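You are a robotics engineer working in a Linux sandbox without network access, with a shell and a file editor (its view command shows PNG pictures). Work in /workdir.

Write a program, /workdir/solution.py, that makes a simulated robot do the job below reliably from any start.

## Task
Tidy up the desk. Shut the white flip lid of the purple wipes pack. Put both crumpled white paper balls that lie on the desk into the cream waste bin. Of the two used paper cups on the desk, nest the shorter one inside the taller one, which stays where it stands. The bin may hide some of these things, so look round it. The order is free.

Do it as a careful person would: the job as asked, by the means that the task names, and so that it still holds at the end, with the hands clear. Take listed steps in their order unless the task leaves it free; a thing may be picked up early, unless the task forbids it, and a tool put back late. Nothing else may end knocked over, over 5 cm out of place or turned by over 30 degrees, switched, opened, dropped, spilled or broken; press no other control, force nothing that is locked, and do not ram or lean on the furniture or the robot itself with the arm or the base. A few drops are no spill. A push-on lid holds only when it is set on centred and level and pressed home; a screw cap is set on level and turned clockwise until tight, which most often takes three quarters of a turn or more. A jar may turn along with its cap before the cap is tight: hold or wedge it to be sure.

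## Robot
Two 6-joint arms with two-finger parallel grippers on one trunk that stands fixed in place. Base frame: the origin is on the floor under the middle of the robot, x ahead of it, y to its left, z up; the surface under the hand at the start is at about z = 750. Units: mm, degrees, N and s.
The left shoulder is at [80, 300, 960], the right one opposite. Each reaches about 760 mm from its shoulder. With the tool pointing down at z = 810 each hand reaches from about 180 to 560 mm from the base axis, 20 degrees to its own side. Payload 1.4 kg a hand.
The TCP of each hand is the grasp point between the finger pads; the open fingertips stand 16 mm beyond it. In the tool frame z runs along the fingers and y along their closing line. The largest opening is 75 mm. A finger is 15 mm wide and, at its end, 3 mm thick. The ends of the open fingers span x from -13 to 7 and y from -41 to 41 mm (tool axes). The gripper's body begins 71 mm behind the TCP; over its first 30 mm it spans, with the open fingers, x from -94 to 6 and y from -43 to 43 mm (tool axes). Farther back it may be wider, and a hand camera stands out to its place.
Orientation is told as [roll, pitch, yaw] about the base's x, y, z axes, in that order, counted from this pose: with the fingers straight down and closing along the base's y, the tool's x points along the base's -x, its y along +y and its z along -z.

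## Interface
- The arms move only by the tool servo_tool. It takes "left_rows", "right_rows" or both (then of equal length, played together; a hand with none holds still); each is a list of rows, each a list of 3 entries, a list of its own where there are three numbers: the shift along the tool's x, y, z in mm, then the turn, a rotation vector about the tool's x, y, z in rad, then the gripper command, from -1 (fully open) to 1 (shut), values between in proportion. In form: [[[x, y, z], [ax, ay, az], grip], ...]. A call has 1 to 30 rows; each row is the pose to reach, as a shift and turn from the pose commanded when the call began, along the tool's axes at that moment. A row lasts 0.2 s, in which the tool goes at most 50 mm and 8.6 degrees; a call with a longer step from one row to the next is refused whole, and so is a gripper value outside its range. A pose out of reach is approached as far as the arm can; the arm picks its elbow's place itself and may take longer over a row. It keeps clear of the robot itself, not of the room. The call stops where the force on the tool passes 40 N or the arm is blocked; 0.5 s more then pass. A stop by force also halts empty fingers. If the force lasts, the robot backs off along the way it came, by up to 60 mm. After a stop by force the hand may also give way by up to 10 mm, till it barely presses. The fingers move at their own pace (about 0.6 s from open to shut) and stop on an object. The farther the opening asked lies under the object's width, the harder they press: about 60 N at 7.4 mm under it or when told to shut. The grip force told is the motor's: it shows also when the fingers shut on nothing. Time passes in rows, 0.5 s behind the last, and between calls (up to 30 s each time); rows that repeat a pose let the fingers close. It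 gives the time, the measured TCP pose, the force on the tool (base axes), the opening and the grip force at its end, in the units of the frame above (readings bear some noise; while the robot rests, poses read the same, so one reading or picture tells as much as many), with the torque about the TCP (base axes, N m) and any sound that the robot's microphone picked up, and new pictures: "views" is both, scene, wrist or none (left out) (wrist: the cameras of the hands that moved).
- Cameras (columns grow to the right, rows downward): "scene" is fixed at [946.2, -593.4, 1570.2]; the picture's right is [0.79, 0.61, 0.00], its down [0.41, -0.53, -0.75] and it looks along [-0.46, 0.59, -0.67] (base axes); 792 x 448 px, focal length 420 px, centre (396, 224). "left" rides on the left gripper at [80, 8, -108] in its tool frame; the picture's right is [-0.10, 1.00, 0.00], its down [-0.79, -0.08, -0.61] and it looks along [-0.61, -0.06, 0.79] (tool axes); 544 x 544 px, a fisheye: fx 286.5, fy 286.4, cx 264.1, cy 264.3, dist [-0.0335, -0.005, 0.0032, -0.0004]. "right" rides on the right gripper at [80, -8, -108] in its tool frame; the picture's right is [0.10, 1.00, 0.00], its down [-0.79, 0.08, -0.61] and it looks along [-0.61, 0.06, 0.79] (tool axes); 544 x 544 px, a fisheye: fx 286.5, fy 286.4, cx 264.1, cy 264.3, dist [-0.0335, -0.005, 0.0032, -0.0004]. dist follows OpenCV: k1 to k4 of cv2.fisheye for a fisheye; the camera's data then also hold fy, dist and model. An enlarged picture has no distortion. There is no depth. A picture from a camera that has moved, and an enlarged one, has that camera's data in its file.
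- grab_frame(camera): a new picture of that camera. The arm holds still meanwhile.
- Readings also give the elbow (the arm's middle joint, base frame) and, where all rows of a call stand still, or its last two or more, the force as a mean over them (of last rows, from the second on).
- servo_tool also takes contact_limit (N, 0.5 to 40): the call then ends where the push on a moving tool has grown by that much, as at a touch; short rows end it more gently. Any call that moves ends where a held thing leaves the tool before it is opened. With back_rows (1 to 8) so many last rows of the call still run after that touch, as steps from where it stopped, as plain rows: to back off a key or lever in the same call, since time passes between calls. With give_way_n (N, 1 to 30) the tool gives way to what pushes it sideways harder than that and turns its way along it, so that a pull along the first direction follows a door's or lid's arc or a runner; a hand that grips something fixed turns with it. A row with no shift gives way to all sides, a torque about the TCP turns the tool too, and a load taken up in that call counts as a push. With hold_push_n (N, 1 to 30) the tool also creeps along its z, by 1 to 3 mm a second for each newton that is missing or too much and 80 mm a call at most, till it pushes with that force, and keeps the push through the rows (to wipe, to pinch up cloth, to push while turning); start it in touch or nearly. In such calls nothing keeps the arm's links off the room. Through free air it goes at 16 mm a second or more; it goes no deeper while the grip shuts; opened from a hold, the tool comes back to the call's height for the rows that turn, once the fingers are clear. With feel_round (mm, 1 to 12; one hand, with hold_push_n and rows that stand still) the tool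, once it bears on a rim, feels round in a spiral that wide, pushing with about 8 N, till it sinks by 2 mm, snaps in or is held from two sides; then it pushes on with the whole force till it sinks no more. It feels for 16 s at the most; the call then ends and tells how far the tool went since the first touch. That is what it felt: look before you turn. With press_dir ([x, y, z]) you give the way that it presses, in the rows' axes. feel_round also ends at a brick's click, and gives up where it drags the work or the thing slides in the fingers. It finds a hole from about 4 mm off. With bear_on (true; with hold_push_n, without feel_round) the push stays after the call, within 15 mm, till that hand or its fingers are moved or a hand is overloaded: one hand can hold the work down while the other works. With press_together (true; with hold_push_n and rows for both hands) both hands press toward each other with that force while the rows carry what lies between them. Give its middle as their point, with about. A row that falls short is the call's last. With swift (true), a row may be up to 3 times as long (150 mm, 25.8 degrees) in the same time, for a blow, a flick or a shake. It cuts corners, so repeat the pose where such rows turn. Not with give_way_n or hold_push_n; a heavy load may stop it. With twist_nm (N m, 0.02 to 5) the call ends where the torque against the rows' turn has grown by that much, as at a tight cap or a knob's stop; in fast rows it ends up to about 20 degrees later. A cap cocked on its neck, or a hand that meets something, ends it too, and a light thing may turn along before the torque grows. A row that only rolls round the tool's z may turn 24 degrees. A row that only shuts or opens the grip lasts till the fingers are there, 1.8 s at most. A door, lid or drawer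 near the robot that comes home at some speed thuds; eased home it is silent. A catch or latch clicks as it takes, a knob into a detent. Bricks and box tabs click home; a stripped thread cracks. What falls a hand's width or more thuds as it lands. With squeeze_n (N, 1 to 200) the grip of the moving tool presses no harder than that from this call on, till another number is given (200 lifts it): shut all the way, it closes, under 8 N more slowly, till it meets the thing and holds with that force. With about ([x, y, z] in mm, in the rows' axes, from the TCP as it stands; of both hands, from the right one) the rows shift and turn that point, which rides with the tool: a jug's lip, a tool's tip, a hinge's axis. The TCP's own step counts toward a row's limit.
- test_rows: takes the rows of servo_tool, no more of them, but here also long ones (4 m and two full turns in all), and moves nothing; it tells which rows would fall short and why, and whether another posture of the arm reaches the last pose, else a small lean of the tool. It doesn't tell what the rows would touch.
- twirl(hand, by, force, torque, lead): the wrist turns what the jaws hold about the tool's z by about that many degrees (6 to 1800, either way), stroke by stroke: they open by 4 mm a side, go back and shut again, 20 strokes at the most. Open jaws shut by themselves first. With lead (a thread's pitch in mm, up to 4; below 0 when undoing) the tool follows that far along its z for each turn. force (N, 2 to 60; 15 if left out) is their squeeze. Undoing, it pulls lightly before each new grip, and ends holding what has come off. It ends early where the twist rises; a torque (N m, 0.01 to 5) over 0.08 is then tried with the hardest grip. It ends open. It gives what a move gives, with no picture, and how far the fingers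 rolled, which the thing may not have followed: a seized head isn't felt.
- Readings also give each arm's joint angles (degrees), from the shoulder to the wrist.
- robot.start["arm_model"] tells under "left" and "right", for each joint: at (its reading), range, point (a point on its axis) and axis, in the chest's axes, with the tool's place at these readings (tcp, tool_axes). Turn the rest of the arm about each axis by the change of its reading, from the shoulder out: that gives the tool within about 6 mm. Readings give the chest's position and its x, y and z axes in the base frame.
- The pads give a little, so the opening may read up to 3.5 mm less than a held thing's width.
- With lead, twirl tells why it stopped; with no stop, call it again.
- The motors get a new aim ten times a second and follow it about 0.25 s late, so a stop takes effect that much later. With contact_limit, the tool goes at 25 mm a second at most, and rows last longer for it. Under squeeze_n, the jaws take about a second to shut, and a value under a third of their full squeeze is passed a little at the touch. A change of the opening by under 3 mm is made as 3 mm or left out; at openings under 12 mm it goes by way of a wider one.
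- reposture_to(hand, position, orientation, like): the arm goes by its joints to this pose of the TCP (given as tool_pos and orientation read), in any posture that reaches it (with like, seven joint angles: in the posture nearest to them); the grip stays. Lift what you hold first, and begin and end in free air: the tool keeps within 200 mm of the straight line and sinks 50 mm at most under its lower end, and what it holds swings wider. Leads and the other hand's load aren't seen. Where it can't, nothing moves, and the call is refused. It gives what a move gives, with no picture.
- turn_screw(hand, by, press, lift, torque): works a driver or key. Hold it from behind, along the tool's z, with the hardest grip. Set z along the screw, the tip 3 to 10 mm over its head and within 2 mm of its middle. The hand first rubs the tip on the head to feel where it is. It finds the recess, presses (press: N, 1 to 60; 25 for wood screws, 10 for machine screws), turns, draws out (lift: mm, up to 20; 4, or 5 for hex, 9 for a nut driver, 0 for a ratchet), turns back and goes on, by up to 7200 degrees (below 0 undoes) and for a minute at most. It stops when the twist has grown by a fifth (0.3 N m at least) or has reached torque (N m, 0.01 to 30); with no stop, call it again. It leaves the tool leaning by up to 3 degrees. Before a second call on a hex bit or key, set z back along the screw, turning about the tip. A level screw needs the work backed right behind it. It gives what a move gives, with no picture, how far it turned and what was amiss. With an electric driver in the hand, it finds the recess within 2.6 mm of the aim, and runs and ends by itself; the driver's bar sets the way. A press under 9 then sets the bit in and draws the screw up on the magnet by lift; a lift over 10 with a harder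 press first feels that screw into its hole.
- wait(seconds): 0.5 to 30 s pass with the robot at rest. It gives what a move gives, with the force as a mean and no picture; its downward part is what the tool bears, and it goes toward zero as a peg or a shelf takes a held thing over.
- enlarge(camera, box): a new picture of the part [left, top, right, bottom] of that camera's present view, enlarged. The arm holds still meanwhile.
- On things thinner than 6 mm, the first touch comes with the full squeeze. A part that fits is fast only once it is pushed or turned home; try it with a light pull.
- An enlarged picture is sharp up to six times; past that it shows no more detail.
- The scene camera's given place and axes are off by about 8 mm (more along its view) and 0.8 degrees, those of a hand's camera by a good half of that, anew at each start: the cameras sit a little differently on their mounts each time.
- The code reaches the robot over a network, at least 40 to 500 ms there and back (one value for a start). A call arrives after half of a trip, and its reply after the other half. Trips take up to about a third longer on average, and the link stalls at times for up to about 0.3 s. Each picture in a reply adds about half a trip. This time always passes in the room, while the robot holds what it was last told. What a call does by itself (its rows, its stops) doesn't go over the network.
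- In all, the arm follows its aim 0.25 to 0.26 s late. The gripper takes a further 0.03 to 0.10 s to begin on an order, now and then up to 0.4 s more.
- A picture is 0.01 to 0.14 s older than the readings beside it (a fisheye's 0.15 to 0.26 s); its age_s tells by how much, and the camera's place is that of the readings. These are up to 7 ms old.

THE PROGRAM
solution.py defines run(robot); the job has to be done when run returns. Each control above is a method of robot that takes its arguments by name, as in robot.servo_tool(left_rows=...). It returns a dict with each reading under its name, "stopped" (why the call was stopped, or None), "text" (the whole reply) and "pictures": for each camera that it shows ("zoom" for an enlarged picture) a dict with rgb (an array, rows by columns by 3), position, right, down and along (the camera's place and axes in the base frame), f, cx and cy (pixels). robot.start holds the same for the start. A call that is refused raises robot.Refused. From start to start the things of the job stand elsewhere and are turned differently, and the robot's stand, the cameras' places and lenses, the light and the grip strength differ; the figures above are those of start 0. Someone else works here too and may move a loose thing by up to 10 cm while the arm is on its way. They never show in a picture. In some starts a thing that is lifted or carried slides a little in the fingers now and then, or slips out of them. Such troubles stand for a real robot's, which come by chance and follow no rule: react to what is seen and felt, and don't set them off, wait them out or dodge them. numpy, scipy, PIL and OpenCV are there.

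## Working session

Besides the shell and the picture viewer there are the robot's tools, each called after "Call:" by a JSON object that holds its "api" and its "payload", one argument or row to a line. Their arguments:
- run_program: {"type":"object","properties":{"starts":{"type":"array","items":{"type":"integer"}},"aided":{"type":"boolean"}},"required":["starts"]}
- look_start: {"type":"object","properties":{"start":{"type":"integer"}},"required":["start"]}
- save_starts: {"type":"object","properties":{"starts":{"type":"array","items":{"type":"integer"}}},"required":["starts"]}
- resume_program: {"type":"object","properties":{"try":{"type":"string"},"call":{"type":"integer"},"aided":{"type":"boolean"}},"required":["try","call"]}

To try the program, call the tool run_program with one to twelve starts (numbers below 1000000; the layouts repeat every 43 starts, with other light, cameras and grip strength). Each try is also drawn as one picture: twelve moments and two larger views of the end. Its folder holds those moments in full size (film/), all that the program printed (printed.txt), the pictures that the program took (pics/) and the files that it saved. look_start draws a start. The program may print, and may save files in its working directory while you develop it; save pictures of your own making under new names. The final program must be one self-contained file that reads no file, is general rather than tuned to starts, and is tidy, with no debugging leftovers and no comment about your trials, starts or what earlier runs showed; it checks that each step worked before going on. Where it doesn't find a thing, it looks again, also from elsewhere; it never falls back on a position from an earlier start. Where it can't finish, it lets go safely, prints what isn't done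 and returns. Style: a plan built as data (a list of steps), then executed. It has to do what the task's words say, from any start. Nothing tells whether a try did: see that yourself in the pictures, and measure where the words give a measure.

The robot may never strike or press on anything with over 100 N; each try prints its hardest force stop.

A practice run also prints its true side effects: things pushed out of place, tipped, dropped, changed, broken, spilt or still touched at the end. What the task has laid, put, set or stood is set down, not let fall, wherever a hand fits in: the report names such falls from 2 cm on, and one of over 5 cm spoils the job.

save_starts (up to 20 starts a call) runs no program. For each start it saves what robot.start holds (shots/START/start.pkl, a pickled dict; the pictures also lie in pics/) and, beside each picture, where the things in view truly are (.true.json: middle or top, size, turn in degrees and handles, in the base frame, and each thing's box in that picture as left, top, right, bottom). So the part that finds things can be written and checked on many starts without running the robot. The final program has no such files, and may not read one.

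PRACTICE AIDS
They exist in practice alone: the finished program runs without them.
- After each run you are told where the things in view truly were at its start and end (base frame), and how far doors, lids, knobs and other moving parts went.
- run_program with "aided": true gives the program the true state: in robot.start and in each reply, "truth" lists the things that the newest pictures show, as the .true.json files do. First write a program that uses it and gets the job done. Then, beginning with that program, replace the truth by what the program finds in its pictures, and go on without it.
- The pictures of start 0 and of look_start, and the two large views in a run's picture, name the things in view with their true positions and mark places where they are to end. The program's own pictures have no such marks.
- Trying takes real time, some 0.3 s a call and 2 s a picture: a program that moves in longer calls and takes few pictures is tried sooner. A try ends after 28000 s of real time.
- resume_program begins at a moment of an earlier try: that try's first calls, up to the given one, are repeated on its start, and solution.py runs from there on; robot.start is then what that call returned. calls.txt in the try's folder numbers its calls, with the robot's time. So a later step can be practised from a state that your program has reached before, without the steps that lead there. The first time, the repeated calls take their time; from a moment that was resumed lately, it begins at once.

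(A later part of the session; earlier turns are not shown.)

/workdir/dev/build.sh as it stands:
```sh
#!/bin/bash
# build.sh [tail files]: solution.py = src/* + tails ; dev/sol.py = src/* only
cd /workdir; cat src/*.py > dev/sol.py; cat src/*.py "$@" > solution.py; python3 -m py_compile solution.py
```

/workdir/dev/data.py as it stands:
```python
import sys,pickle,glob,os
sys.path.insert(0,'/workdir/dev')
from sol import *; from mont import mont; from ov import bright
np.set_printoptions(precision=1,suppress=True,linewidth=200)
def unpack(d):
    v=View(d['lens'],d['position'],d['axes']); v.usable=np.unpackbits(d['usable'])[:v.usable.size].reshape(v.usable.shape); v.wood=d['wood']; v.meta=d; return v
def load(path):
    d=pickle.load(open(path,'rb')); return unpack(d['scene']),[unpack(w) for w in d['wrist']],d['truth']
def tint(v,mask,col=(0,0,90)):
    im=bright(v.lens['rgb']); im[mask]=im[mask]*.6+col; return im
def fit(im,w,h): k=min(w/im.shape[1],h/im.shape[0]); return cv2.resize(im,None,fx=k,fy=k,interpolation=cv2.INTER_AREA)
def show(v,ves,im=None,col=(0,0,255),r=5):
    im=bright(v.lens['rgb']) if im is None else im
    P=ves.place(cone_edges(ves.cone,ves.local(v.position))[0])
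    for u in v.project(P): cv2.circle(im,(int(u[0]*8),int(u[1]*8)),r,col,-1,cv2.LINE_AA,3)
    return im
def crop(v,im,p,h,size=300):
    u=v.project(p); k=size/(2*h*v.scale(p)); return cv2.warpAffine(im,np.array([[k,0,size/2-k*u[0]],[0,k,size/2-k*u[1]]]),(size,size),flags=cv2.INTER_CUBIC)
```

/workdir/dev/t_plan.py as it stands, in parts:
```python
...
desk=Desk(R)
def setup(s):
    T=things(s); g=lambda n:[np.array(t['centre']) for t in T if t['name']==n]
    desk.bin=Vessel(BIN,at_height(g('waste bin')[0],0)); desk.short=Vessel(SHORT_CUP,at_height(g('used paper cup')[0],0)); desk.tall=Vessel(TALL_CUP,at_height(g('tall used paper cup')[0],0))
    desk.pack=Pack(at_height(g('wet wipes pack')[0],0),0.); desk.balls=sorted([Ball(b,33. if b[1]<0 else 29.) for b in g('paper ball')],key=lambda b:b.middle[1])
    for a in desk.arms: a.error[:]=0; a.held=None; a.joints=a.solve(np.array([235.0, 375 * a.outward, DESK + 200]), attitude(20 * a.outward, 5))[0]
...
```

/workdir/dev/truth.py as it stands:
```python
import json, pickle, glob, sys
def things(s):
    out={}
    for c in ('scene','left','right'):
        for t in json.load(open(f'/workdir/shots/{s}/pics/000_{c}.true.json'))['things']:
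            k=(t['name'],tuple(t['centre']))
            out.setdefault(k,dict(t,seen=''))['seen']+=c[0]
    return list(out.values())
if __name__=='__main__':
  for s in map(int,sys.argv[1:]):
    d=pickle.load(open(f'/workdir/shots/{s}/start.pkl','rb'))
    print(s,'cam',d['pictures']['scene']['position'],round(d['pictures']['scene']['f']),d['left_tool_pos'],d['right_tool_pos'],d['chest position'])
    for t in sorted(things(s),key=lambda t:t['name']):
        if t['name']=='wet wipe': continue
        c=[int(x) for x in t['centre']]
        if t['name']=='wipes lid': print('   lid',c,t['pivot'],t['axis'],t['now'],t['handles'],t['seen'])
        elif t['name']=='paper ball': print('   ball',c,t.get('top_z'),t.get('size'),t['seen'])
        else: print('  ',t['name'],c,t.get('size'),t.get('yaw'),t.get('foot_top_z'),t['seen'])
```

```bash
cd /workdir; cat src/70_cups.py src/75_lid.py src/90_main.py; cat dev/t_plan.py dev/ed.py dev/t20.py
```

```text
# ---------------------------------------------------------------- nesting the cups

FINGERTIP = np.array([1.5, 0.0, 14.0])
CUP_SQUEEZE = 4.0
SEAT = 13.0  # how high the fingertips are over the tall cup's rim when they let go


def cup_grip(cup, axes, depth):
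    """The TCP that puts the fingertips just past the cup's axis, that far under its rim."""
    return cup.foot + UP * (cup.cone.height - depth) + 3 * heading(bearing(axes[..., 2])) - axes @ FINGERTIP


def cup_grips(desk, arm):
    """Grips on the short cup from the side, so tilted that the hand also reaches the tall cup with it."""
    yaws, tilts = span(85, 5), np.arange(46, 89, 2)
    yaw, tilt = grid(yaws, tilts).T
    axes, back = attitude(yaw, tilt), heading(yaw)
    seat = cup_grip(desk.tall, axes, -SEAT)
    placing = desk.room(arm, desk.short, desk.tall, opening=OPEN).rate(axes, seat, seat + UP * 70, seat - 55 * back)
    placing = placing.reshape(len(yaws), -1).max(0)
    lean = np.abs(tilts - tilts[:, None])
    choice = np.argmax(comfort(placing) - np.where(lean > 14, np.inf, 0.7 * lean), 1)
    placing, lean = np.tile(placing[choice], len(yaws)), np.tile(np.abs(tilts - tilts[choice]), len(yaws))
    for depth in (40, 34, 28, 22):
        grip = cup_grip(desk.short, axes, depth)
        picking = desk.room(arm, desk.short, opening=OPEN).rate(axes, grip, grip - 65 * back, grip + UP * 40)
        room = np.minimum(picking, placing)
        awry = 0.7 * lean + 0.03 * np.abs(yaw - bearing(desk.short.foot - arm.base)) + 0.06 * np.abs(tilt - 66)
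        score = comfort(room) + 0.1 * np.minimum(picking, 30) + 0.2 * depth - awry
        best = score.argmax()
        note("nest plan", arm.side, depth, yaw[best], tilt[best], lean[best], picking[best], placing[best]) if room[best] > 0 else 0  #D
        yield Grip(score[best], room[best], arm, desk.short, axes[best], depth)


def sight_cup(view, cup, doubt):
    """A standing cup as a hand's camera shows it from near by; None where it is no longer there."""
    rough, _ = fit_vessel(view, cup, [doubt, doubt, 4, 0, 0])
    seen, share = fit_vessel(view, rough, [4, 4, 4, 1, 1], search=False)
    keep("cup", view, seen); note("cup", cup.cone.height, seen.foot, seen.middle - cup.middle, turn_of(seen.lean), share)  #D
    return Vessel(cup.cone, seen.middle - UP * cup.cone.height / 2) if share > 0.62 else None


def sight_held(arm):
    """See how the cup sits in the fingers, which squeeze it to an oval."""
    check_hold(arm)
    view, cup = arm.view(), arm.load
    guesses = [Vessel(cup.cone, cup.foot, cup.lean, (1 + squash / 2.5, 1 - squash, 1)) for squash in (0.04, 0.07, 0.1, 0.13, 0.16)]
    seen, share = max((fit_vessel(view, guess, [6, 1.5, 12, 2, 8]) for guess in guesses), key=lambda fit: fit[1])
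    keep("held", view, seen); note("held", seen.oval[1], (seen.middle - cup.middle) @ cup.lean, turn_of(cup.lean.T @ seen.lean), share, arm.width)  #D
    if share > 0.6:
        arm.load = seen


def pick_cup(desk, grip):
    arm, axes, cup = grip.arm, grip.axes, grip.thing
    yaw = bearing(axes[:, 2])
    arm.grip(OPEN)
    desk.room(arm).go(cup_grip(cup, axes, grip.depth - 5) - 65 * heading(yaw), axes)
    desk.look(arm)
    for short, doubt in ((36, 14), (14, 6), (0, 5)):
        cup = sight_cup(arm.view(), cup, doubt)
        if not cup:
            raise Failed("the short cup is not where it was")
        arm.move(arm.line(cup_grip(cup, axes, grip.depth) - short * heading(yaw), axes), pace=7, within=2.5)
    cup = sight_cup(arm.view(), cup, 5) or cup
    off = (cup_grip(cup, axes, grip.depth) - arm.posture().tcp) @ rot(2, yaw)
    note("off", off)  #D
    arm.grip(0, rows=8, squeeze_n=CUP_SQUEEZE)
    arm.load = Vessel(cup.cone, cup.foot - off[1] * heading(yaw + 90), rot(2, yaw))
    arm.move(arm.line(arm.posture().tcp + UP * 30), pace=8, within=8)
    sight_held(arm)


def over_tall(tall, held, axes, height):
    """The TCP that puts the held cup on the tall one's axis, with the fingertips that high over its rim."""
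    tip, inside = axes @ FINGERTIP, axes @ held.place(UP * 20)
    return np.concatenate([tall.foot[:2] - inside[..., :2], tall.foot[2] + tall.cone.height + height - tip[..., 2:]], -1)


def hanging(held):
    """How far the held cup's foot is under the fingertips."""
    return held.local(FINGERTIP)[2]


def plan_placing(desk, arm):
    """Tool axes with which the held cup stands upright, or nearly, over the tall one."""
    upright = turn(np.degrees(np.cross(arm.load.lean[:, 2], UP))) @ arm.posture().axes
    yaw, lean = grid(span(85, 2.5), span(14, 1)).T
    axes = rot(2, yaw) @ rot(1, lean) @ rot(2, -bearing(upright[:, 2])) @ upright
    seat, hover = (over_tall(desk.tall, arm.held, axes, height) for height in (SEAT, hanging(arm.held) + 20))
    rating = desk.room(arm, desk.tall, opening=OPEN).rate(axes, seat, hover, seat - 55 * heading(yaw))
    best = np.argmax(comfort(rating) - 0.7 * np.abs(lean) - 0.03 * np.abs(yaw - bearing(desk.tall.foot - arm.base)))
    note("placing", yaw[best], lean[best], rating[best], hanging(arm.held))  #D
    if rating[best] < 3:
        raise Failed("the tall cup is out of reach")
    return axes[best]


def hover_cup(desk, arm):
    """Bring the held cup over the tall one.  Gives that as the hand sees it, and the tool's axes."""
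    for _ in range(4):
        axes, before = plan_placing(desk, arm), arm.held
        desk.room(arm).go(over_tall(desk.tall, arm.held, axes, hanging(arm.held) + 20), axes, within=6)
        sight_held(arm)
        tall = sight_cup(arm.view().without([arm.load]), desk.tall, 16)
        if not tall:
            desk.tall = desk.find_again(arm, desk.tall)
        elif norm(turn_of(before.lean.T @ arm.held.lean)) < 4:
            return tall, axes
    raise Failed("the cups do not keep their places")


def sink_cup(arm, tall, axes):
    """Lower the held cup into the tall one, with a look at each stage, and let go."""
    for height in (hanging(arm.held) + 6, hanging(arm.held) - 12, (hanging(arm.held) - 12 + SEAT) / 2):
        arm.move(arm.line(over_tall(tall, arm.held, axes, height), axes), pace=6, within=3.5)
        tall = sight_cup(arm.view().without([arm.load]), tall, 6) or tall
        note("  over", arm.posture().tcp - over_tall(tall, arm.held, axes, height))  #D
    arm.move(arm.line(over_tall(tall, arm.held, axes, SEAT), axes), pace=4, within=2)
    sight_cup(arm.view().without([arm.load]), tall, 6); note("  over", arm.posture().tcp - over_tall(tall, arm.held, axes, SEAT))  #D
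    let_go(arm, heading(bearing(axes[:, 2])))
    return tall


def nest_cups(desk, least_room):
    if not (desk.short and desk.tall):
        raise Failed("a cup is not to be found")
    grip = best_grip([grip for arm in desk.arms for grip in cup_grips(desk, arm)], least_room, "the cups")
    with handling(desk, grip, cup_grip(grip.thing, grip.axes, grip.depth), 30 * UP):
        pick_cup(desk, grip)
        tall = sink_cup(grip.arm, *hover_cup(desk, grip.arm))
    desk.short, desk.tall, desk.let_in = None, Vessel(STACKS[-1], tall.foot), True
    keep("stack", grip.arm.view(), desk.tall)  #D
    desk.survey()
    if not desk.nested:
        raise Failed("the short cup does not sit in the tall one")


# ---------------------------------------------------------------- shutting the lid

# The way of the fingertips, from the hinge: across the pack and up.  It starts behind the lid and ends on it.
LID_SWEEP = np.array([[0, 46, 47], [0, -4, 42], [0, -36, 34], [0, -43, 14], [0, -43, 3]], float)
LID_PRESSES = (14, 26, 40, 55, 70, 85)  # how far the hand is aimed into the lid, in turn, till the catch clicks


def lid_sweep(pack, axes):
    return [pack.place(Pack.HINGE + point) - axes @ [3, 0, 16] for point in LID_SWEEP]


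def lid_grips(desk, arm):
    pack = desk.pack
    yaw, tilt = grid(span(60, 5), np.arange(10, 60, 2.5)).T
    axes = attitude(yaw, tilt)
    sweep = lid_sweep(pack, axes)
    rating = desk.room(arm, pack, opening=0).rate(axes, *sweep, sweep[-1] - 30 * UP, sweep[-1] + 50 * UP)
    rating = np.minimum(rating, desk.room(arm, opening=0).rate(axes, sweep[0], lid_lookout(pack, axes)))
    score = np.minimum(rating, 25) - 0.1 * tilt - 6 * np.abs(np.sin(np.radians(yaw - pack.yaw)))
    best = score.argmax()
    note("lid", arm.side, yaw[best], tilt[best], rating[best]) if rating[best] > 0 else 0  #D
    yield Grip(score[best], rating[best], arm, pack, axes[best], 0)


def lid_lookout(pack, axes):
    return lid_sweep(pack, axes)[0] + 55 * heading(pack.yaw + 90) - 25 * axes[..., 2]


def press_lid(arm, touch, axes):
    """Press straight down on the lid, ever harder, till its catch clicks.  The soft arm gives way up and ahead."""
    give = UP + 0.5 * axes[:, 2] * [1, 1, 0]
    for depth in LID_PRESSES:
        aim = touch - depth * give
        reply = arm.play([arm.solve(aim, axes)[0]], pace=3, contact_limit=25)
        note("press", depth, give, arm.posture().tcp - touch, reply[arm.side + "_force"], reply["stopped"], "click" in reply["text"])  #D
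        if "click" in reply["text"]:
            return True
        lag = arm.posture().tcp - aim
        give = np.r_[(lag[:2] / max(lag[2], depth)).clip(-0.7, 0.7), 1]
    return False


def shut_lid(desk, least_room):
    if not desk.pack:
        raise Failed("the wipes pack is not to be found")
    grip = best_grip([grip for arm in desk.arms for grip in lid_grips(desk, arm)], least_room, "the wipes pack")
    arm, axes, pack, desk.surveyed = grip.arm, grip.axes, grip.thing, False
    desk.tried.append(pack)
    arm.grip(0, rows=6, squeeze_n=15)
    desk.room(arm).go(lid_lookout(pack, axes), axes)
    view = desk.look(arm)
    pack = sight_pack(view, pack)
    keep("lid", view, pack)  #D
    if not pack:
        raise Failed("the wipes pack is not where it was")
    *swing, touch = lid_sweep(pack, axes)
    for place in swing:
        arm.move(arm.line(place, axes), pace=8, within=5)
    desk.pack = Pack(pack.foot, pack.yaw, lid_open=False)
    keep("lid", arm.view(), pack)  #D
    desk.clicked = press_lid(arm, touch, axes)
    arm.move(arm.line(touch + 50 * UP, axes), pace=10, within=10)
    keep("lid", arm.view(), pack)  #D
    if not desk.clicked:
        raise Failed("the lid's catch did not click")


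# ---------------------------------------------------------------- the job

Step = namedtuple("Step", "what act done")
PLAN = [
    Step("put a paper ball into the bin", bin_ball, lambda desk: desk.binned >= 1),
    Step("put the other paper ball into the bin", bin_ball, lambda desk: desk.binned >= 2),
    Step("shut the lid of the wipes pack", shut_lid, lambda desk: desk.clicked),
    Step("nest the short cup in the tall one", nest_cups, lambda desk: desk.nested),
]
# The plan is gone through once for each of these.  A step that has less room than this waits for a later round.
ROUNDS = (12, 12, 8, 4, 3)


def attempt(what, action, *arguments):
    """Do one thing; tell whether it went well."""
    try:
        note("==", what, *arguments[1:])  #D
        action(*arguments)
    except Failed as trouble:
        print(f"Could not {what} this time: {trouble}.")
        note("FAILED", what, trouble)  #D
        return False
    return True


def run(robot):
    DEBUG["out"] = open("out.txt", "w")  #D
    desk = Desk(robot)
    for least_room in ROUNDS:
        for step in PLAN:
            if desk.surveyed or attempt("look over the desk", desk.survey):
                if not step.done(desk):
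                    attempt(step.what, step.act, desk, least_room)
    left = [step.what for step in PLAN if not step.done(desk)]
    print("Not done: " + "; ".join(left) + "." if left else "The desk is tidy.")
    note("END", left, time.process_time())  #D
from data import *
from truth import things
import sol,time
sol.DEBUG["out"]=None
class R: start=pickle.load(open('/workdir/shots/0/start.pkl','rb'))
desk=Desk(R)
def setup(s):
    T=things(s); g=lambda n:[np.array(t['centre']) for t in T if t['name']==n]
    desk.bin=Vessel(BIN,at_height(g('waste bin')[0],0)); desk.short=Vessel(SHORT_CUP,at_height(g('used paper cup')[0],0)); desk.tall=Vessel(TALL_CUP,at_height(g('tall used paper cup')[0],0))
    desk.pack=Pack(at_height(g('wet wipes pack')[0],0),0.); desk.balls=sorted([Ball(b,33. if b[1]<0 else 29.) for b in g('paper ball')],key=lambda b:b.middle[1])
    for a in desk.arms: a.error[:]=0; a.held=None; a.joints=a.solve(np.array([235.0, 375 * a.outward, DESK + 200]), attitude(20 * a.outward, 5))[0]
def desc(gs):
    g=max(gs,key=lambda g:g.score); z=g.axes[:,2]
    return '%3d(d%d y%d t%d r%d)'%(max(g.room,-99),g.depth,round(bearing(z)),round(np.degrees(np.arccos(-z[2]))),np.degrees(np.arcsin(g.axes[2,1])))
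if __name__=='__main__':
  sol.note=lambda *w:None; L,Rr=desk.arms
  for s in (map(int,sys.argv[1:]) if sys.argv[1:] else range(31)):
    setup(s); t=time.time(); out=['near',desc(ball_grips(desk,L,desk.balls[-1])),'lid',desc(lid_grips(desk,L)),'far',desc(ball_grips(desk,Rr,desk.balls[0]))]
    sh=desk.short; desk.short=None; out+=[desc(ball_grips(desk,Rr,desk.balls[0]))]; desk.short=sh
    out+=['cup',desc(cup_grips(desk,Rr))]; desk.balls=[]; out+=[desc(cup_grips(desk,Rr))]
    print(s,*out)
  print(time.time()-t)
def sub(p,a,b):
    p='/workdir/src/'+p; s=open(p).read(); assert s.count(a)==1,(p,a,s.count(a)); open(p,'w').write(s.replace(a,b))
def cut(p,a,b,new):
    p='/workdir/src/'+p; s=open(p).read(); i=s.index(a); j=s.index(b,i) if b else len(s); open(p,'w').write(s[:i]+new+s[j:])
from t_plan import *
L,Rr=desk.arms
yaw,tilt,roll=grid(np.arange(-30,70,4),np.arange(25,82,3),span(110,10)).T; axes=attitude(yaw,tilt,roll)
def best(room,place):
    r=room.rate(axes,place); b=r.argmax(); return '%5.1f(y%d t%d r%d)'%(r[b],yaw[b],tilt[b],roll[b])
for s in map(int,sys.argv[1:]):
    setup(s); desk.short=None; ball=desk.balls[0]; print('layout',s)
    for op in (75,60):
        room=desk.room(Rr,ball,opening=op)
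        for up in (5,13):
            print(' open',op,'up',up,*[best(room,ball.middle+up*UP+d*axes[...,2]) for d in (0,-10,-20)])
    room=desk.room(Rr,ball,opening=0)
    for off in ([0,0,20],[-10,-12,16],[0,-20,12],[-25,0,8],[-20,-20,5],[10,-25,8],[0,15,18]):
        print(' tip',off,best(room,ball.middle+off-axes@[1.5,0,15]),end='')
    print()
```

```bash
cd /workdir; bash dev/build.sh; cd dev; time python3 t_plan.py 2>&1 | tail -33
```

```text
0 near  15(d0 y-9 t5 r0) lid  23(d0 y-10 t38 r0) far  28(d0 y18 t49 r0)  27(d0 y0 t45 r0) cup  20(d40 y30 t66 r0)  20(d40 y30 t66 r0)
1 near  15(d0 y-9 t5 r0) lid  23(d0 y-10 t40 r0) far  -1(d0 y18 t49 r22)  -1(d0 y18 t49 r22) cup  29(d40 y25 t66 r0)  29(d40 y25 t66 r0)
2 near  15(d0 y-9 t5 r0) lid  23(d0 y-10 t38 r0) far  10(d0 y27 t53 r11)  10(d0 y27 t53 r11) cup  30(d40 y40 t66 r0)  30(d40 y40 t66 r0)
3 near  15(d0 y-9 t5 r0) lid  23(d0 y-10 t38 r0) far  -3(d0 y-18 t45 r-10)  25(d0 y0 t45 r0) cup  16(d22 y-5 t76 r0)  25(d22 y0 t74 r0)
4 near  15(d0 y-9 t5 r0) lid  23(d0 y-10 t40 r0) far  28(d0 y-9 t49 r0)  27(d0 y0 t45 r0) cup  26(d22 y-45 t74 r0)  26(d22 y-45 t74 r0)
5 near  15(d0 y-9 t5 r0) lid  24(d0 y-30 t48 r0) far  14(d-7 y9 t57 r-12)  14(d-7 y9 t57 r-12) cup  15(d22 y-20 t76 r0)  15(d22 y-20 t76 r0)
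6 near  15(d0 y-9 t5 r0) lid  23(d0 y-10 t38 r0) far   9(d0 y-9 t45 r-10)  27(d0 y0 t45 r0) cup   6(d22 y-5 t78 r0)  26(d22 y-5 t74 r0)
7 near  15(d0 y-9 t5 r0) lid  23(d0 y-10 t38 r0) far  27(d0 y0 t45 r0)  27(d0 y0 t45 r0) cup  11(d22 y40 t76 r0)  25(d22 y45 t74 r0)
8 near  15(d0 y-9 t5 r0) lid  23(d0 y-10 t40 r0) far  24(d0 y9 t49 r0)  24(d0 y9 t49 r0) cup  -6(d40 y25 t66 r0)  -6(d40 y25 t66 r0)
9 near  15(d0 y-9 t5 r0) lid  25(d0 y-30 t50 r0) far -13(d0 y0 t61 r-13) -13(d0 y0 t61 r-13) cup  28(d40 y-5 t66 r0)  28(d40 y-5 t66 r0)
10 near  15(d0 y-9 t5 r0) lid  24(d0 y-30 t48 r0) far  -7(d-7 y9 t57 r0)  14(d-7 y9 t57 r-12) cup  27(d28 y10 t70 r0)  27(d28 y10 t70 r0)
11 near  15(d0 y-9 t5 r0) lid  23(d0 y-10 t38 r0) far  27(d0 y9 t45 r0)  27(d0 y0 t45 r0) cup  23(d40 y35 t66 r0)  23(d40 y35 t66 r0)
12 near  15(d0 y-9 t5 r0) lid  23(d0 y-10 t38 r0) far   9(d0 y-27 t49 r-11)  27(d0 y0 t45 r0) cup  19(d40 y-5 t66 r0)  19(d40 y-5 t66 r0)
13 near  15(d0 y-9 t5 r0) lid  22(d0 y-5 t30 r0) far  27(d0 y45 t49 r0)  27(d0 y45 t49 r0) cup  28(d40 y20 t66 r0)  28(d40 y20 t66 r0)
14 near  15(d0 y-9 t5 r0) lid  23(d0 y-10 t38 r0) far  27(d0 y9 t45 r0)  27(d0 y0 t45 r0) cup  30(d40 y35 t64 r0)  30(d40 y35 t64 r0)
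15 near  15(d0 y-9 t5 r0) lid  22(d0 y-5 t25 r0) far  25(d0 y0 t33 r0)  25(d0 y9 t33 r0) cup  31(d40 y35 t66 r0)  31(d40 y35 t66 r0)
16 near  15(d0 y-9 t5 r0) lid  23(d0 y-10 t38 r0) far  27(d0 y0 t45 r0)  27(d0 y0 t45 r0) cup  31(d40 y40 t66 r0)  31(d40 y40 t66 r0)
17 near  15(d0 y-9 t5 r0) lid  25(d0 y-30 t50 r0) far   9(d-14 y18 t61 r25)   9(d-14 y18 t61 r25) cup  31(d40 y-5 t56 r0)  31(d40 y-5 t56 r0)
18 near  15(d0 y-9 t5 r0) lid  25(d0 y-30 t50 r0) far   3(d0 y-9 t57 r12)  14(d-7 y0 t57 r-12) cup  21(d40 y0 t68 r0)  21(d40 y0 t68 r0)
19 near  15(d0 y-9 t5 r0) lid  24(d0 y-30 t48 r0) far   3(d-14 y-9 t57 r0)  14(d-7 y9 t57 r-12) cup  11(d22 y0 t76 r0)  11(d22 y0 t76 r0)
20 near  15(d0 y-9 t5 r0) lid  24(d0 y-30 t48 r0) far   9(d-14 y18 t57 r0)  14(d-7 y9 t57 r-12) cup  24(d22 y5 t74 r0)  24(d22 y5 t74 r0)
21 near  15(d0 y-9 t5 r0) lid  23(d0 y-10 t40 r0) far   5(d0 y18 t53 r11)  12(d0 y27 t53 r0) cup  31(d40 y-15 t66 r0)  31(d40 y-15 t66 r0)
22 near  15(d0 y-9 t5 r0) lid  23(d0 y-10 t40 r0) far   0(d0 y0 t53 r0)  14(d0 y27 t53 r0) cup  31(d40 y-10 t66 r0)  31(d40 y-10 t66 r0)
23 near  15(d0 y-9 t5 r0) lid  23(d0 y-10 t38 r0) far  13(d0 y36 t53 r0)  13(d0 y36 t53 r0) cup  31(d40 y35 t66 r0)  31(d40 y35 t66 r0)
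24 near  15(d0 y-9 t5 r0) lid  22(d0 y-5 t28 r0) far  28(d0 y54 t49 r0)  28(d0 y54 t49 r0) cup  31(d40 y60 t66 r0)  31(d40 y60 t66 r0)
25 near  15(d0 y-9 t5 r0) lid  23(d0 y-10 t35 r0) far  28(d0 y-18 t49 r0)  27(d0 y0 t45 r0) cup  31(d40 y0 t66 r0)  31(d40 y0 t66 r0)
26 near  15(d0 y-9 t5 r0) lid  23(d0 y-10 t38 r0) far  24(d0 y9 t49 r0)  27(d0 y18 t49 r0) cup  29(d40 y-15 t56 r0)  29(d40 y-15 t56 r0)
27 near  15(d0 y-9 t5 r0) lid  22(d0 y-5 t28 r0) far  25(d0 y0 t33 r0)  25(d0 y0 t33 r0) cup  16(d40 y40 t68 r0)  16(d40 y40 t68 r0)
28 near  15(d0 y-9 t5 r0) lid  23(d0 y-10 t38 r0) far  26(d0 y27 t49 r0)  27(d0 y0 t45 r0) cup  15(d34 y0 t70 r0)  15(d34 y0 t70 r0)
29 near  15(d0 y-9 t5 r0) lid  23(d0 y-10 t38 r0) far  27(d0 y0 t45 r0)  27(d0 y0 t45 r0) cup   9(d22 y40 t76 r0)  24(d22 y45 t74 r0)
30 near  15(d0 y-9 t5 r0) lid  25(d0 y-30 t50 r0) far  10(d-14 y18 t61 r25)  10(d-14 y18 t61 r25) cup  31(d40 y-15 t66 r0)  31(d40 y-15 t66 r0)
0.8393657207489014
real	0m27.834s
user	0m27.858s
sys	0m0.138s
```

Call:
{"api": "run_program", "payload": {
  "starts": [5,12,16,18,19,20,21,22],
  "aided": true
}}

```text
start 5: the program ran to its end; ended at 269 s after 161 calls; force stops 0; side effects: none; picture: runs/018_start5/film.png
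truly, at the start (base frame, mm): wipes lid middle [710.0, 254.0, 845.0], turned to 100.0 degrees (shut 0.0, open 150.0); paper ball middle [772.0, -248.0, 773.0]; waste bin middle [559.0, -8.0, 878.0], turned 169.0 degrees; paper ball middle [537.0, 255.0, 768.0]; used paper cup middle [507.0, -274.0, 799.0], turned 91.0 degrees; tall used paper cup middle [766.0, -95.0, 808.0], turned -85.0 degrees; wet wipe middle [710.0, 220.0, 799.0], its own corners [[642.0, 182.0, 798.0], [643.0, 253.0, 802.0], [778.0, 253.0, 802.0], [777.0, 182.0, 798.0]], 36% lying open; wet wipes pack middle [710.0, 220.0, 781.0], turned -90.0 degrees; charging plug middle [715.0, -419.0, 754.0], turned 90.0 degrees
truly, at the end (base frame, mm): wipes lid middle [710.0, 219.0, 816.0], turned to -0.0 degrees (shut 0.0, open 150.0); waste bin middle [559.0, -8.0, 878.0], turned 169.0 degrees; used paper cup middle [767.0, -95.0, 844.0], turned 162.0 degrees; tall used paper cup middle [767.0, -95.0, 808.0], turned -85.0 degrees
truly, parts that move: wipes lid turns from 0 (shut) to 150 (open) degrees: 100 at the start, -0 to 100 on the way, -0 at the end; small notebook cover turns from 0 (shut) to 175 (open) degrees: -0 at the start, -0 to -0 on the way, -0 at the end; earbud case lid turns from 0 (shut) to 105 (open) degrees: -0 at the start, -0 to -0 on the way, -0 at the end; ctrl key slides from 0 (shut) to 1 (open) mm: -0 at the start, -0 to -0 on the way, -0 at the end; fn key slides from 0 (shut) to 1 (open) mm: -0 at the start, -0 to -0 on the way, -0 at the end; click pad slides from 0 (shut) to 1 (open) mm: -0 at the start, -0 to -0 on the way, -0 at the end; lock key slides from 0 (shut) to 1 (open) mm: -0 at the start, -0 to -0 on the way, -0 at the end; forward arrow key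 slides from 0 (shut) to 1 (open) mm: -0 at the start, -0 to -0 on the way, -0 at the end
The desk is tidy.

start 12: the program ran to its end; ended at 224 s after 143 calls; force stops 0; side effects: none; picture: runs/018_start12/film.png
truly, at the start (base frame, mm): wipes lid middle [660.0, 204.0, 845.0], turned to 100.0 degrees (shut 0.0, open 150.0); paper ball middle [722.0, -298.0, 773.0]; waste bin middle [457.0, -32.0, 878.0], turned -90.0 degrees; paper ball middle [487.0, 205.0, 768.0]; used paper cup middle [592.0, -334.0, 799.0], turned 156.0 degrees; tall used paper cup middle [659.0, -91.0, 808.0], turned 5.0 degrees; wet wipe middle [660.0, 170.0, 799.0], its own corners [[592.0, 132.0, 798.0], [593.0, 203.0, 802.0], [728.0, 203.0, 802.0], [727.0, 132.0, 798.0]], 36% lying open; wet wipes pack middle [660.0, 170.0, 781.0], turned -90.0 degrees; charging plug middle [665.0, -469.0, 754.0], turned 90.0 degrees
truly, at the end (base frame, mm): wipes lid middle [664.0, 168.0, 816.0], turned to -0.0 degrees (shut 0.0, open 150.0); waste bin middle [457.0, -32.0, 878.0], turned -90.0 degrees; used paper cup middle [658.0, -91.0, 843.0], turned -129.0 degrees; tall used paper cup middle [659.0, -91.0, 808.0], turned 6.0 degrees
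truly, parts that move: wipes lid turns from 0 (shut) to 150 (open) degrees: 100 at the start, -0 to 100 on the way, -0 at the end; small notebook cover turns from 0 (shut) to 175 (open) degrees: -0 at the start, -0 to -0 on the way, -0 at the end; earbud case lid turns from 0 (shut) to 105 (open) degrees: -0 at the start, -0 to -0 on the way, -0 at the end; second shift key slides from 0 (shut) to 1 (open) mm: -0 at the start, -0 to -0 on the way, -0 at the end; click pad slides from 0 (shut) to 1 (open) mm: -0 at the start, -0 to -0 on the way, -0 at the end; shift key slides from 0 (shut) to 1 (open) mm: -0 at the start, -0 to -0 on the way, -0 at the end; space key slides from 0 (shut) to 1 (open) mm: -0 at the start, -0 to -0 on the way, -0 at the end; enter key slides from 0 (shut) to 1 (open) mm: -0 at the start, -0 to -0 on the way, -0 at the end
The desk is tidy.

start 16: the program ran to its end; ended at 282 s after 153 calls; force stops 0; side effects: none; picture: runs/018_start16/film.png
truly, at the start (base frame, mm): wipes lid middle [660.0, 204.0, 845.0], turned to 100.0 degrees (shut 0.0, open 150.0); paper ball middle [722.0, -298.0, 773.0]; waste bin middle [480.0, -50.0, 878.0], turned -90.0 degrees; paper ball middle [487.0, 205.0, 768.0]; used paper cup middle [488.0, -231.0, 799.0], turned -18.0 degrees; tall used paper cup middle [701.0, -155.0, 808.0], turned 53.0 degrees; wet wipe middle [660.0, 170.0, 799.0], its own corners [[592.0, 132.0, 798.0], [593.0, 203.0, 802.0], [728.0, 203.0, 802.0], [727.0, 132.0, 798.0]], 36% lying open; binned tissue middle [475.0, -35.0, 765.0], its own corners [[433.0, 0.0, 795.0], [396.0, -88.0, 760.0], [518.0, -54.0, 786.0], [542.0, 19.0, 754.0]], 72% lying open; wet wipes pack middle [660.0, 170.0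, 781.0], turned -90.0 degrees; charging plug middle [665.0, -469.0, 754.0], turned 90.0 degrees
truly, at the end (base frame, mm): wipes lid middle [664.0, 168.0, 816.0], turned to -0.0 degrees (shut 0.0, open 150.0); waste bin middle [480.0, -50.0, 878.0], turned -90.0 degrees; paper ball middle [443.0, -14.0, 772.0]; used paper cup middle [698.0, -159.0, 843.0], turned -25.0 degrees; tall used paper cup middle [698.0, -159.0, 808.0], turned 42.0 degrees
truly, parts that move: wipes lid turns from 0 (shut) to 150 (open) degrees: 100 at the start, -0 to 100 on the way, -0 at the end; small notebook cover turns from 0 (shut) to 175 (open) degrees: -0 at the start, -0 to -0 on the way, -0 at the end; earbud case lid turns from 0 (shut) to 105 (open) degrees: -0 at the start, -0 to -0 on the way, -0 at the end; ctrl key slides from 0 (shut) to 1 (open) mm: -0 at the start, -0 to -0 on the way, -0 at the end; fn key slides from 0 (shut) to 1 (open) mm: -0 at the start, -0 to -0 on the way, -0 at the end; forward arrow key slides from 0 (shut) to 1 (open) mm: -0 at the start, -0 to -0 on the way, -0 at the end; down arrow key slides from 0 (shut) to 1 (open) mm: -0 at the start, -0 to -0 on the way, -0 at the end; end key slides from 0 (shut) to 1 (open) mm: -0 at the start, -0 to -0 on the way, -0 at the end
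The desk is tidy.

start 18: the program ran to its end; ended at 268 s after 153 calls; force stops 0; side effects: none; picture: runs/018_start18/film.png
truly, at the start (base frame, mm): wipes lid middle [710.0, 204.0, 845.0], turned to 100.0 degrees (shut 0.0, open 150.0); paper ball middle [772.0, -298.0, 773.0]; waste bin middle [515.0, -54.0, 878.0], turned 71.0 degrees; paper ball middle [537.0, 205.0, 768.0]; used paper cup middle [590.0, -317.0, 799.0], turned 55.0 degrees; tall used paper cup middle [738.0, -137.0, 808.0], turned 110.0 degrees; wet wipe middle [710.0, 170.0, 799.0], its own corners [[642.0, 132.0, 798.0], [643.0, 203.0, 802.0], [778.0, 203.0, 802.0], [777.0, 132.0, 798.0]], 36% lying open; wet wipes pack middle [710.0, 170.0, 781.0], turned -90.0 degrees; charging plug middle [715.0, -469.0, 754.0], turned 90.0 degrees
truly, at the end (base frame, mm): wipes lid middle [711.0, 169.0, 816.0], turned to -0.0 degrees (shut 0.0, open 150.0); paper ball middle [538.0, -117.0, 780.0]; waste bin middle [515.0, -54.0, 878.0], turned 71.0 degrees; used paper cup middle [737.0, -138.0, 845.0], turned 102.0 degrees; tall used paper cup middle [737.0, -139.0, 808.0], turned 104.0 degrees
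truly, parts that move: wipes lid turns from 0 (shut) to 150 (open) degrees: 100 at the start, -0 to 100 on the way, -0 at the end; small notebook cover turns from 0 (shut) to 175 (open) degrees: -0 at the start, -0 to -0 on the way, -0 at the end; earbud case lid turns from 0 (shut) to 105 (open) degrees: -0 at the start, -0 to -0 on the way, -0 at the end; ctrl key slides from 0 (shut) to 1 (open) mm: -0 at the start, -0 to -0 on the way, -0 at the end; fn key slides from 0 (shut) to 1 (open) mm: -0 at the start, -0 to -0 on the way, -0 at the end; click pad slides from 0 (shut) to 1 (open) mm: -0 at the start, -0 to -0 on the way, -0 at the end; lock key slides from 0 (shut) to 1 (open) mm: -0 at the start, -0 to -0 on the way, -0 at the end; shift key slides from 0 (shut) to 1 (open) mm: -0 at the start, -0 to -0 on the way, -0 at the end
Could not put the other paper ball into the bin this time: there is too little room at a paper ball.
The desk is tidy.

start 19: the program ran to its end; ended at 222 s after 157 calls; force stops 0; side effects: none; picture: runs/018_start19/film.png
truly, at the start (base frame, mm): wipes lid middle [710.0, 254.0, 845.0], turned to 100.0 degrees (shut 0.0, open 150.0); paper ball middle [772.0, -248.0, 773.0]; waste bin middle [524.0, -20.0, 878.0], turned -164.0 degrees; paper ball middle [537.0, 255.0, 768.0]; used paper cup middle [598.0, -282.0, 799.0], turned -85.0 degrees; tall used paper cup middle [750.0, -50.0, 808.0], turned -161.0 degrees; wet wipe middle [710.0, 220.0, 799.0], its own corners [[642.0, 182.0, 798.0], [643.0, 253.0, 802.0], [778.0, 253.0, 802.0], [777.0, 182.0, 798.0]], 36% lying open; wet wipes pack middle [710.0, 220.0, 781.0], turned -90.0 degrees; charging plug middle [715.0, -419.0, 754.0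], turned 90.0 degrees
truly, at the end (base frame, mm): wipes lid middle [712.0, 218.0, 816.0], turned to -0.0 degrees (shut 0.0, open 150.0); paper ball middle [473.0, -48.0, 779.0]; waste bin middle [524.0, -20.0, 878.0], turned -164.0 degrees; used paper cup middle [752.0, -48.0, 848.0], turned -49.0 degrees; tall used paper cup middle [752.0, -48.0, 808.0], turned -168.0 degrees
truly, parts that move: wipes lid turns from 0 (shut) to 150 (open) degrees: 100 at the start, -0 to 100 on the way, -0 at the end; small notebook cover turns from 0 (shut) to 175 (open) degrees: -0 at the start, -0 to -0 on the way, -0 at the end; earbud case lid turns from 0 (shut) to 105 (open) degrees: -0 at the start, -0 to -0 on the way, -0 at the end; ctrl key slides from 0 (shut) to 1 (open) mm: -0 at the start, -0 to -0 on the way, -0 at the end; fn key slides from 0 (shut) to 1 (open) mm: -0 at the start, -0 to -0 on the way, -0 at the end; click pad slides from 0 (shut) to 1 (open) mm: -0 at the start, -0 to -0 on the way, -0 at the end; lock key slides from 0 (shut) to 1 (open) mm: -0 at the start, -0 to -0 on the way, -0 at the end; shift key slides from 0 (shut) to 1 (open) mm: -0 at the start, -0 to -0 on the way, -0 at the end
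Could not put the other paper ball into the bin this time: there is too little room at a paper ball.
The desk is tidy.

start 20: the program ran to its end; ended at 276 s after 145 calls; force stops 0; side effects: none; picture: runs/018_start20/film.png
truly, at the start (base frame, mm): wipes lid middle [710.0, 254.0, 845.0], turned to 100.0 degrees (shut 0.0, open 150.0); paper ball middle [772.0, -248.0, 773.0]; waste bin middle [482.0, -18.0, 878.0], turned 94.0 degrees; paper ball middle [537.0, 255.0, 768.0]; used paper cup middle [587.0, -252.0, 799.0], turned -175.0 degrees; tall used paper cup middle [732.0, -47.0, 808.0], turned -101.0 degrees; binned tissue middle [488.0, -33.0, 765.0], its own corners [[533.0, -64.0, 795.0], [563.0, 26.0, 760.0], [444.0, -16.0, 786.0], [426.0, -91.0, 754.0]], 72% lying open; wet wipe middle [710.0, 220.0, 799.0], its own corners [[642.0, 182.0, 798.0], [643.0, 253.0, 802.0], [778.0, 253.0, 802.0], [777.0, 182.0, 798.0]], 36% lying open; wet wipes pack middle [710.0, 220.0, 781.0], turned -90.0 degrees; charging plug middle [715.0, -419.0, 754.0], turned 90.0 degrees
truly, at the end (base frame, mm): wipes lid middle [711.0, 219.0, 816.0], turned to -0.0 degrees (shut 0.0, open 150.0); paper ball middle [436.0, -21.0, 783.0]; waste bin middle [482.0, -18.0, 878.0], turned 94.0 degrees; used paper cup middle [730.0, -52.0, 848.0], turned -146.0 degrees; tall used paper cup middle [730.0, -51.0, 808.0], turned -114.0 degrees
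truly, parts that move: wipes lid turns from 0 (shut) to 150 (open) degrees: 100 at the start, -0 to 100 on the way, -0 at the end; small notebook cover turns from 0 (shut) to 175 (open) degrees: -0 at the start, -0 to -0 on the way, -0 at the end; earbud case lid turns from 0 (shut) to 105 (open) degrees: -0 at the start, -0 to -0 on the way, -0 at the end; click pad slides from 0 (shut) to 1 (open) mm: -0 at the start, -0 to -0 on the way, -0 at the end; space key slides from 0 (shut) to 1 (open) mm: -0 at the start, -0 to -0 on the way, -0 at the end; shift key slides from 0 (shut) to 1 (open) mm: -0 at the start, -0 to -0 on the way, -0 at the end; caps key slides from 0 (shut) to 1 (open) mm: -0 at the start, -0 to -0 on the way, -0 at the end; second shift key slides from 0 (shut) to 1 (open) mm: -0 at the start, -0 to -0 on the way, -0 at the end
Could not put the other paper ball into the bin this time: there is too little room at a paper ball.
The desk is tidy.

start 21: the program ran to its end; ended at 203 s after 154 calls; force stops 0; side effects: none; picture: runs/018_start21/film.png
truly, at the start (base frame, mm): wipes lid middle [660.0, 154.0, 845.0], turned to 100.0 degrees (shut 0.0, open 150.0); paper ball middle [722.0, -348.0, 773.0]; waste bin middle [480.0, -100.0, 878.0], turned -90.0 degrees; paper ball middle [487.0, 155.0, 768.0]; used paper cup middle [578.0, -449.0, 799.0], turned 34.0 degrees; tall used paper cup middle [621.0, -275.0, 808.0], turned -95.0 degrees; binned tissue middle [475.0, -85.0, 765.0], its own corners [[433.0, -50.0, 795.0], [396.0, -138.0, 760.0], [518.0, -104.0, 786.0], [542.0, -31.0, 754.0]], 72% lying open; wet wipe middle [660.0, 120.0, 799.0], its own corners [[592.0, 82.0, 798.0], [593.0, 153.0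, 802.0], [728.0, 153.0, 802.0], [727.0, 82.0, 798.0]], 36% lying open; wet wipes pack middle [660.0, 120.0, 781.0], turned -90.0 degrees; charging plug middle [665.0, -519.0, 754.0], turned 90.0 degrees
truly, at the end (base frame, mm): wipes lid middle [664.0, 117.0, 816.0], turned to -0.0 degrees (shut 0.0, open 150.0); paper ball middle [426.0, -140.0, 780.0]; waste bin middle [480.0, -100.0, 878.0], turned -90.0 degrees; paper ball middle [484.0, -94.0, 772.0]; used paper cup middle [616.0, -279.0, 843.0], turned 71.0 degrees; tall used paper cup middle [616.0, -279.0, 808.0], turned -109.0 degrees; binned tissue middle [480.0, -88.0, 762.0], its own corners [[433.0, -54.0, 794.0], [400.0, -147.0, 754.0], [525.0, -114.0, 791.0], [542.0, -31.0, 754.0]], 75% lying open
truly, parts that move: wipes lid turns from 0 (shut) to 150 (open) degrees: 100 at the start, -0 to 100 on the way, -0 at the end; small notebook cover turns from 0 (shut) to 175 (open) degrees: -0 at the start, -0 to -0 on the way, -0 at the end; earbud case lid turns from 0 (shut) to 105 (open) degrees: -0 at the start, -0 to -0 on the way, -0 at the end; forward arrow key slides from 0 (shut) to 1 (open) mm: -0 at the start, -0 to -0 on the way, -0 at the end; down arrow key slides from 0 (shut) to 1 (open) mm: -0 at the start, -0 to -0 on the way, -0 at the end; up arrow key slides from 0 (shut) to 1 (open) mm: -0 at the start, -0 to -0 on the way, -0 at the end; end key slides from 0 (shut) to 1 (open) mm: -0 at the start, -0 to -0 on the way, -0 at the end; back arrow key slides from 0 (shut) to 1 (open) mm: -0 at the start, -0 to -0 on the way, -0 at the end
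Could not put the other paper ball into the bin this time: there is too little room at a paper ball.
The desk is tidy.

start 22: the program ran to its end; ended at 211 s after 153 calls; force stops 0; side effects: none; picture: runs/018_start22/film.png
truly, at the start (base frame, mm): wipes lid middle [660.0, 154.0, 845.0], turned to 100.0 degrees (shut 0.0, open 150.0); paper ball middle [722.0, -348.0, 773.0]; waste bin middle [513.0, -130.0, 878.0], turned 8.0 degrees; paper ball middle [487.0, 155.0, 768.0]; used paper cup middle [612.0, -410.0, 799.0], turned 22.0 degrees; tall used paper cup middle [720.0, -250.0, 808.0], turned -90.0 degrees; binned tissue middle [498.0, -137.0, 765.0], its own corners [[470.0, -183.0, 795.0], [563.0, -208.0, 760.0], [512.0, -92.0, 786.0], [437.0, -78.0, 754.0]], 72% lying open; wet wipe middle [660.0, 120.0, 799.0], its own corners [[592.0, 82.0, 798.0], [593.0, 153.0, 802.0], [728.0, 153.0, 802.0], [727.0, 82.0, 798.0]], 36% lying open; wet wipes pack middle [660.0, 120.0, 781.0], turned -90.0 degrees; charging plug middle [665.0, -519.0, 754.0], turned 90.0 degrees
truly, at the end (base frame, mm): wipes lid middle [664.0, 117.0, 816.0], turned to -0.0 degrees (shut 0.0, open 150.0); paper ball middle [458.0, -142.0, 778.0]; waste bin middle [513.0, -130.0, 878.0], turned 8.0 degrees; used paper cup middle [720.0, -250.0, 843.0], turned 67.0 degrees; tall used paper cup middle [720.0, -250.0, 808.0], turned -91.0 degrees; binned tissue middle [507.0, -135.0, 760.0], its own corners [[460.0, -188.0, 798.0], [565.0, -207.0, 763.0], [580.0, -64.0, 774.0], [442.0, -73.0, 754.0]], 84% lying open
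truly, parts that move: wipes lid turns from 0 (shut) to 150 (open) degrees: 100 at the start, -0 to 100 on the way, -0 at the end; small notebook cover turns from 0 (shut) to 175 (open) degrees: -0 at the start, -0 to -0 on the way, -0 at the end; earbud case lid turns from 0 (shut) to 105 (open) degrees: -0 at the start, -0 to -0 on the way, -0 at the end; forward arrow key slides from 0 (shut) to 1 (open) mm: -0 at the start, -0 to -0 on the way, -0 at the end; down arrow key slides from 0 (shut) to 1 (open) mm: -0 at the start, -0 to -0 on the way, -0 at the end; end key slides from 0 (shut) to 1 (open) mm: -0 at the start, -0 to -0 on the way, -0 at the end; up arrow key slides from 0 (shut) to 1 (open) mm: -0 at the start, -0 to -0 on the way, -0 at the end; back arrow key slides from 0 (shut) to 1 (open) mm: -0 at the start, -0 to -0 on the way, -0 at the end
Could not put the other paper ball into the bin this time: there is too little room at a paper ball.
The desk is tidy.
```

```bash
cd /workdir/dev; cat t19.py; python3 - <<'E'
from t_plan import *
for s in (1,9,17,30,2,23,21,22,8,19):
    setup(s); print(s,'bin',desk.bin.foot[:2],'short',desk.short.foot[:2],'tall',desk.tall.foot[:2],'ball',desk.balls[0].middle,'pack',desk.pack.foot[:2])
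E
python3 t19.py 1 9 17 30 8 19
```

```text
from t_plan import *
ims=[]
for s in map(int,sys.argv[1:]):
    setup(s); im=np.full((500,530,3),255,np.uint8); P=lambda p:(int(230-p[1]*.5),int(480-p[0]*.5))
    for v,c in ((desk.bin,(0,150,150)),(desk.short,(0,150,0)),(desk.tall,(200,0,0))):
        cv2.circle(im,P(v.foot),int((v.cone.rim+v.cone.bead)*.5),c,2); cv2.circle(im,P(v.foot),int(v.cone.foot*.5),c,1)
    for b in desk.balls: cv2.circle(im,P(b.middle),int(b.radius*.5),(0,0,255),2)
    cv2.polylines(im,[np.array([P(p) for p in desk.pack.place([[100,50,0],[100,-50,0],[-100,-50,0],[-100,50,0]])])],1,(200,0,200),2)
    for a in desk.arms: cv2.circle(im,P(a.base),8,(0,0,0),-1)
    cv2.circle(im,P(desk.balls[0].middle+[133,-87,0]),17,(90,90,90),2)
    cv2.putText(im,str(s),(5,25),0,.9,(0,0,0),2); ims.append(im)
    print(s,'bin',desk.bin.foot[:2],'short',desk.short.foot[:2],'tall',desk.tall.foot[:2],'far',desk.balls[0].middle[:2])
mont(ims,3,'a.png')
1 bin [ 539. -101.] short [ 455. -365.] tall [ 627. -309.] ball [ 722. -348.  773.] pack [660. 120.]
9 bin [503. -56.] short [ 535. -347.] tall [ 687. -276.] ball [ 772. -298.  773.] pack [710. 170.]
17 bin [504. -69.] short [ 510. -353.] tall [ 706. -218.] ball [ 772. -298.  773.] pack [710. 170.]
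30 bin [503. -82.] short [ 547. -411.] tall [ 710. -216.] ball [ 772. -298.  773.] pack [710. 170.]
2 bin [441. -36.] short [ 460. -260.] tall [ 681. -212.] ball [ 722. -298.  773.] pack [660. 170.]
23 bin [443. -32.] short [ 410. -358.] tall [ 672. -202.] ball [ 722. -298.  773.] pack [660. 170.]
21 bin [ 480. -100.] short [ 578. -449.] tall [ 621. -275.] ball [ 722. -348.  773.] pack [660. 120.]
22 bin [ 513. -130.] short [ 612. -410.] tall [ 720. -250.] ball [ 722. -348.  773.] pack [660. 120.]
8 bin [ 486. -162.] short [ 445. -394.] tall [ 712. -169.] ball [ 722. -348.  773.] pack [660. 120.]
19 bin [524. -20.] short [ 598. -282.] tall [750. -50.] ball [ 772. -248.  773.] pack [710. 220.]
1 bin [ 539. -101.] short [ 455. -365.] tall [ 627. -309.] far [ 722. -348.]
9 bin [503. -56.] short [ 535. -347.] tall [ 687. -276.] far [ 772. -298.]
17 bin [504. -69.] short [ 510. -353.] tall [ 706. -218.] far [ 772. -298.]
30 bin [503. -82.] short [ 547. -411.] tall [ 710. -216.] far [ 772. -298.]
8 bin [ 486. -162.] short [ 445. -394.] tall [ 712. -169.] far [ 722. -348.]
19 bin [524. -20.] short [ 598. -282.] tall [750. -50.] far [ 772. -248.]
```

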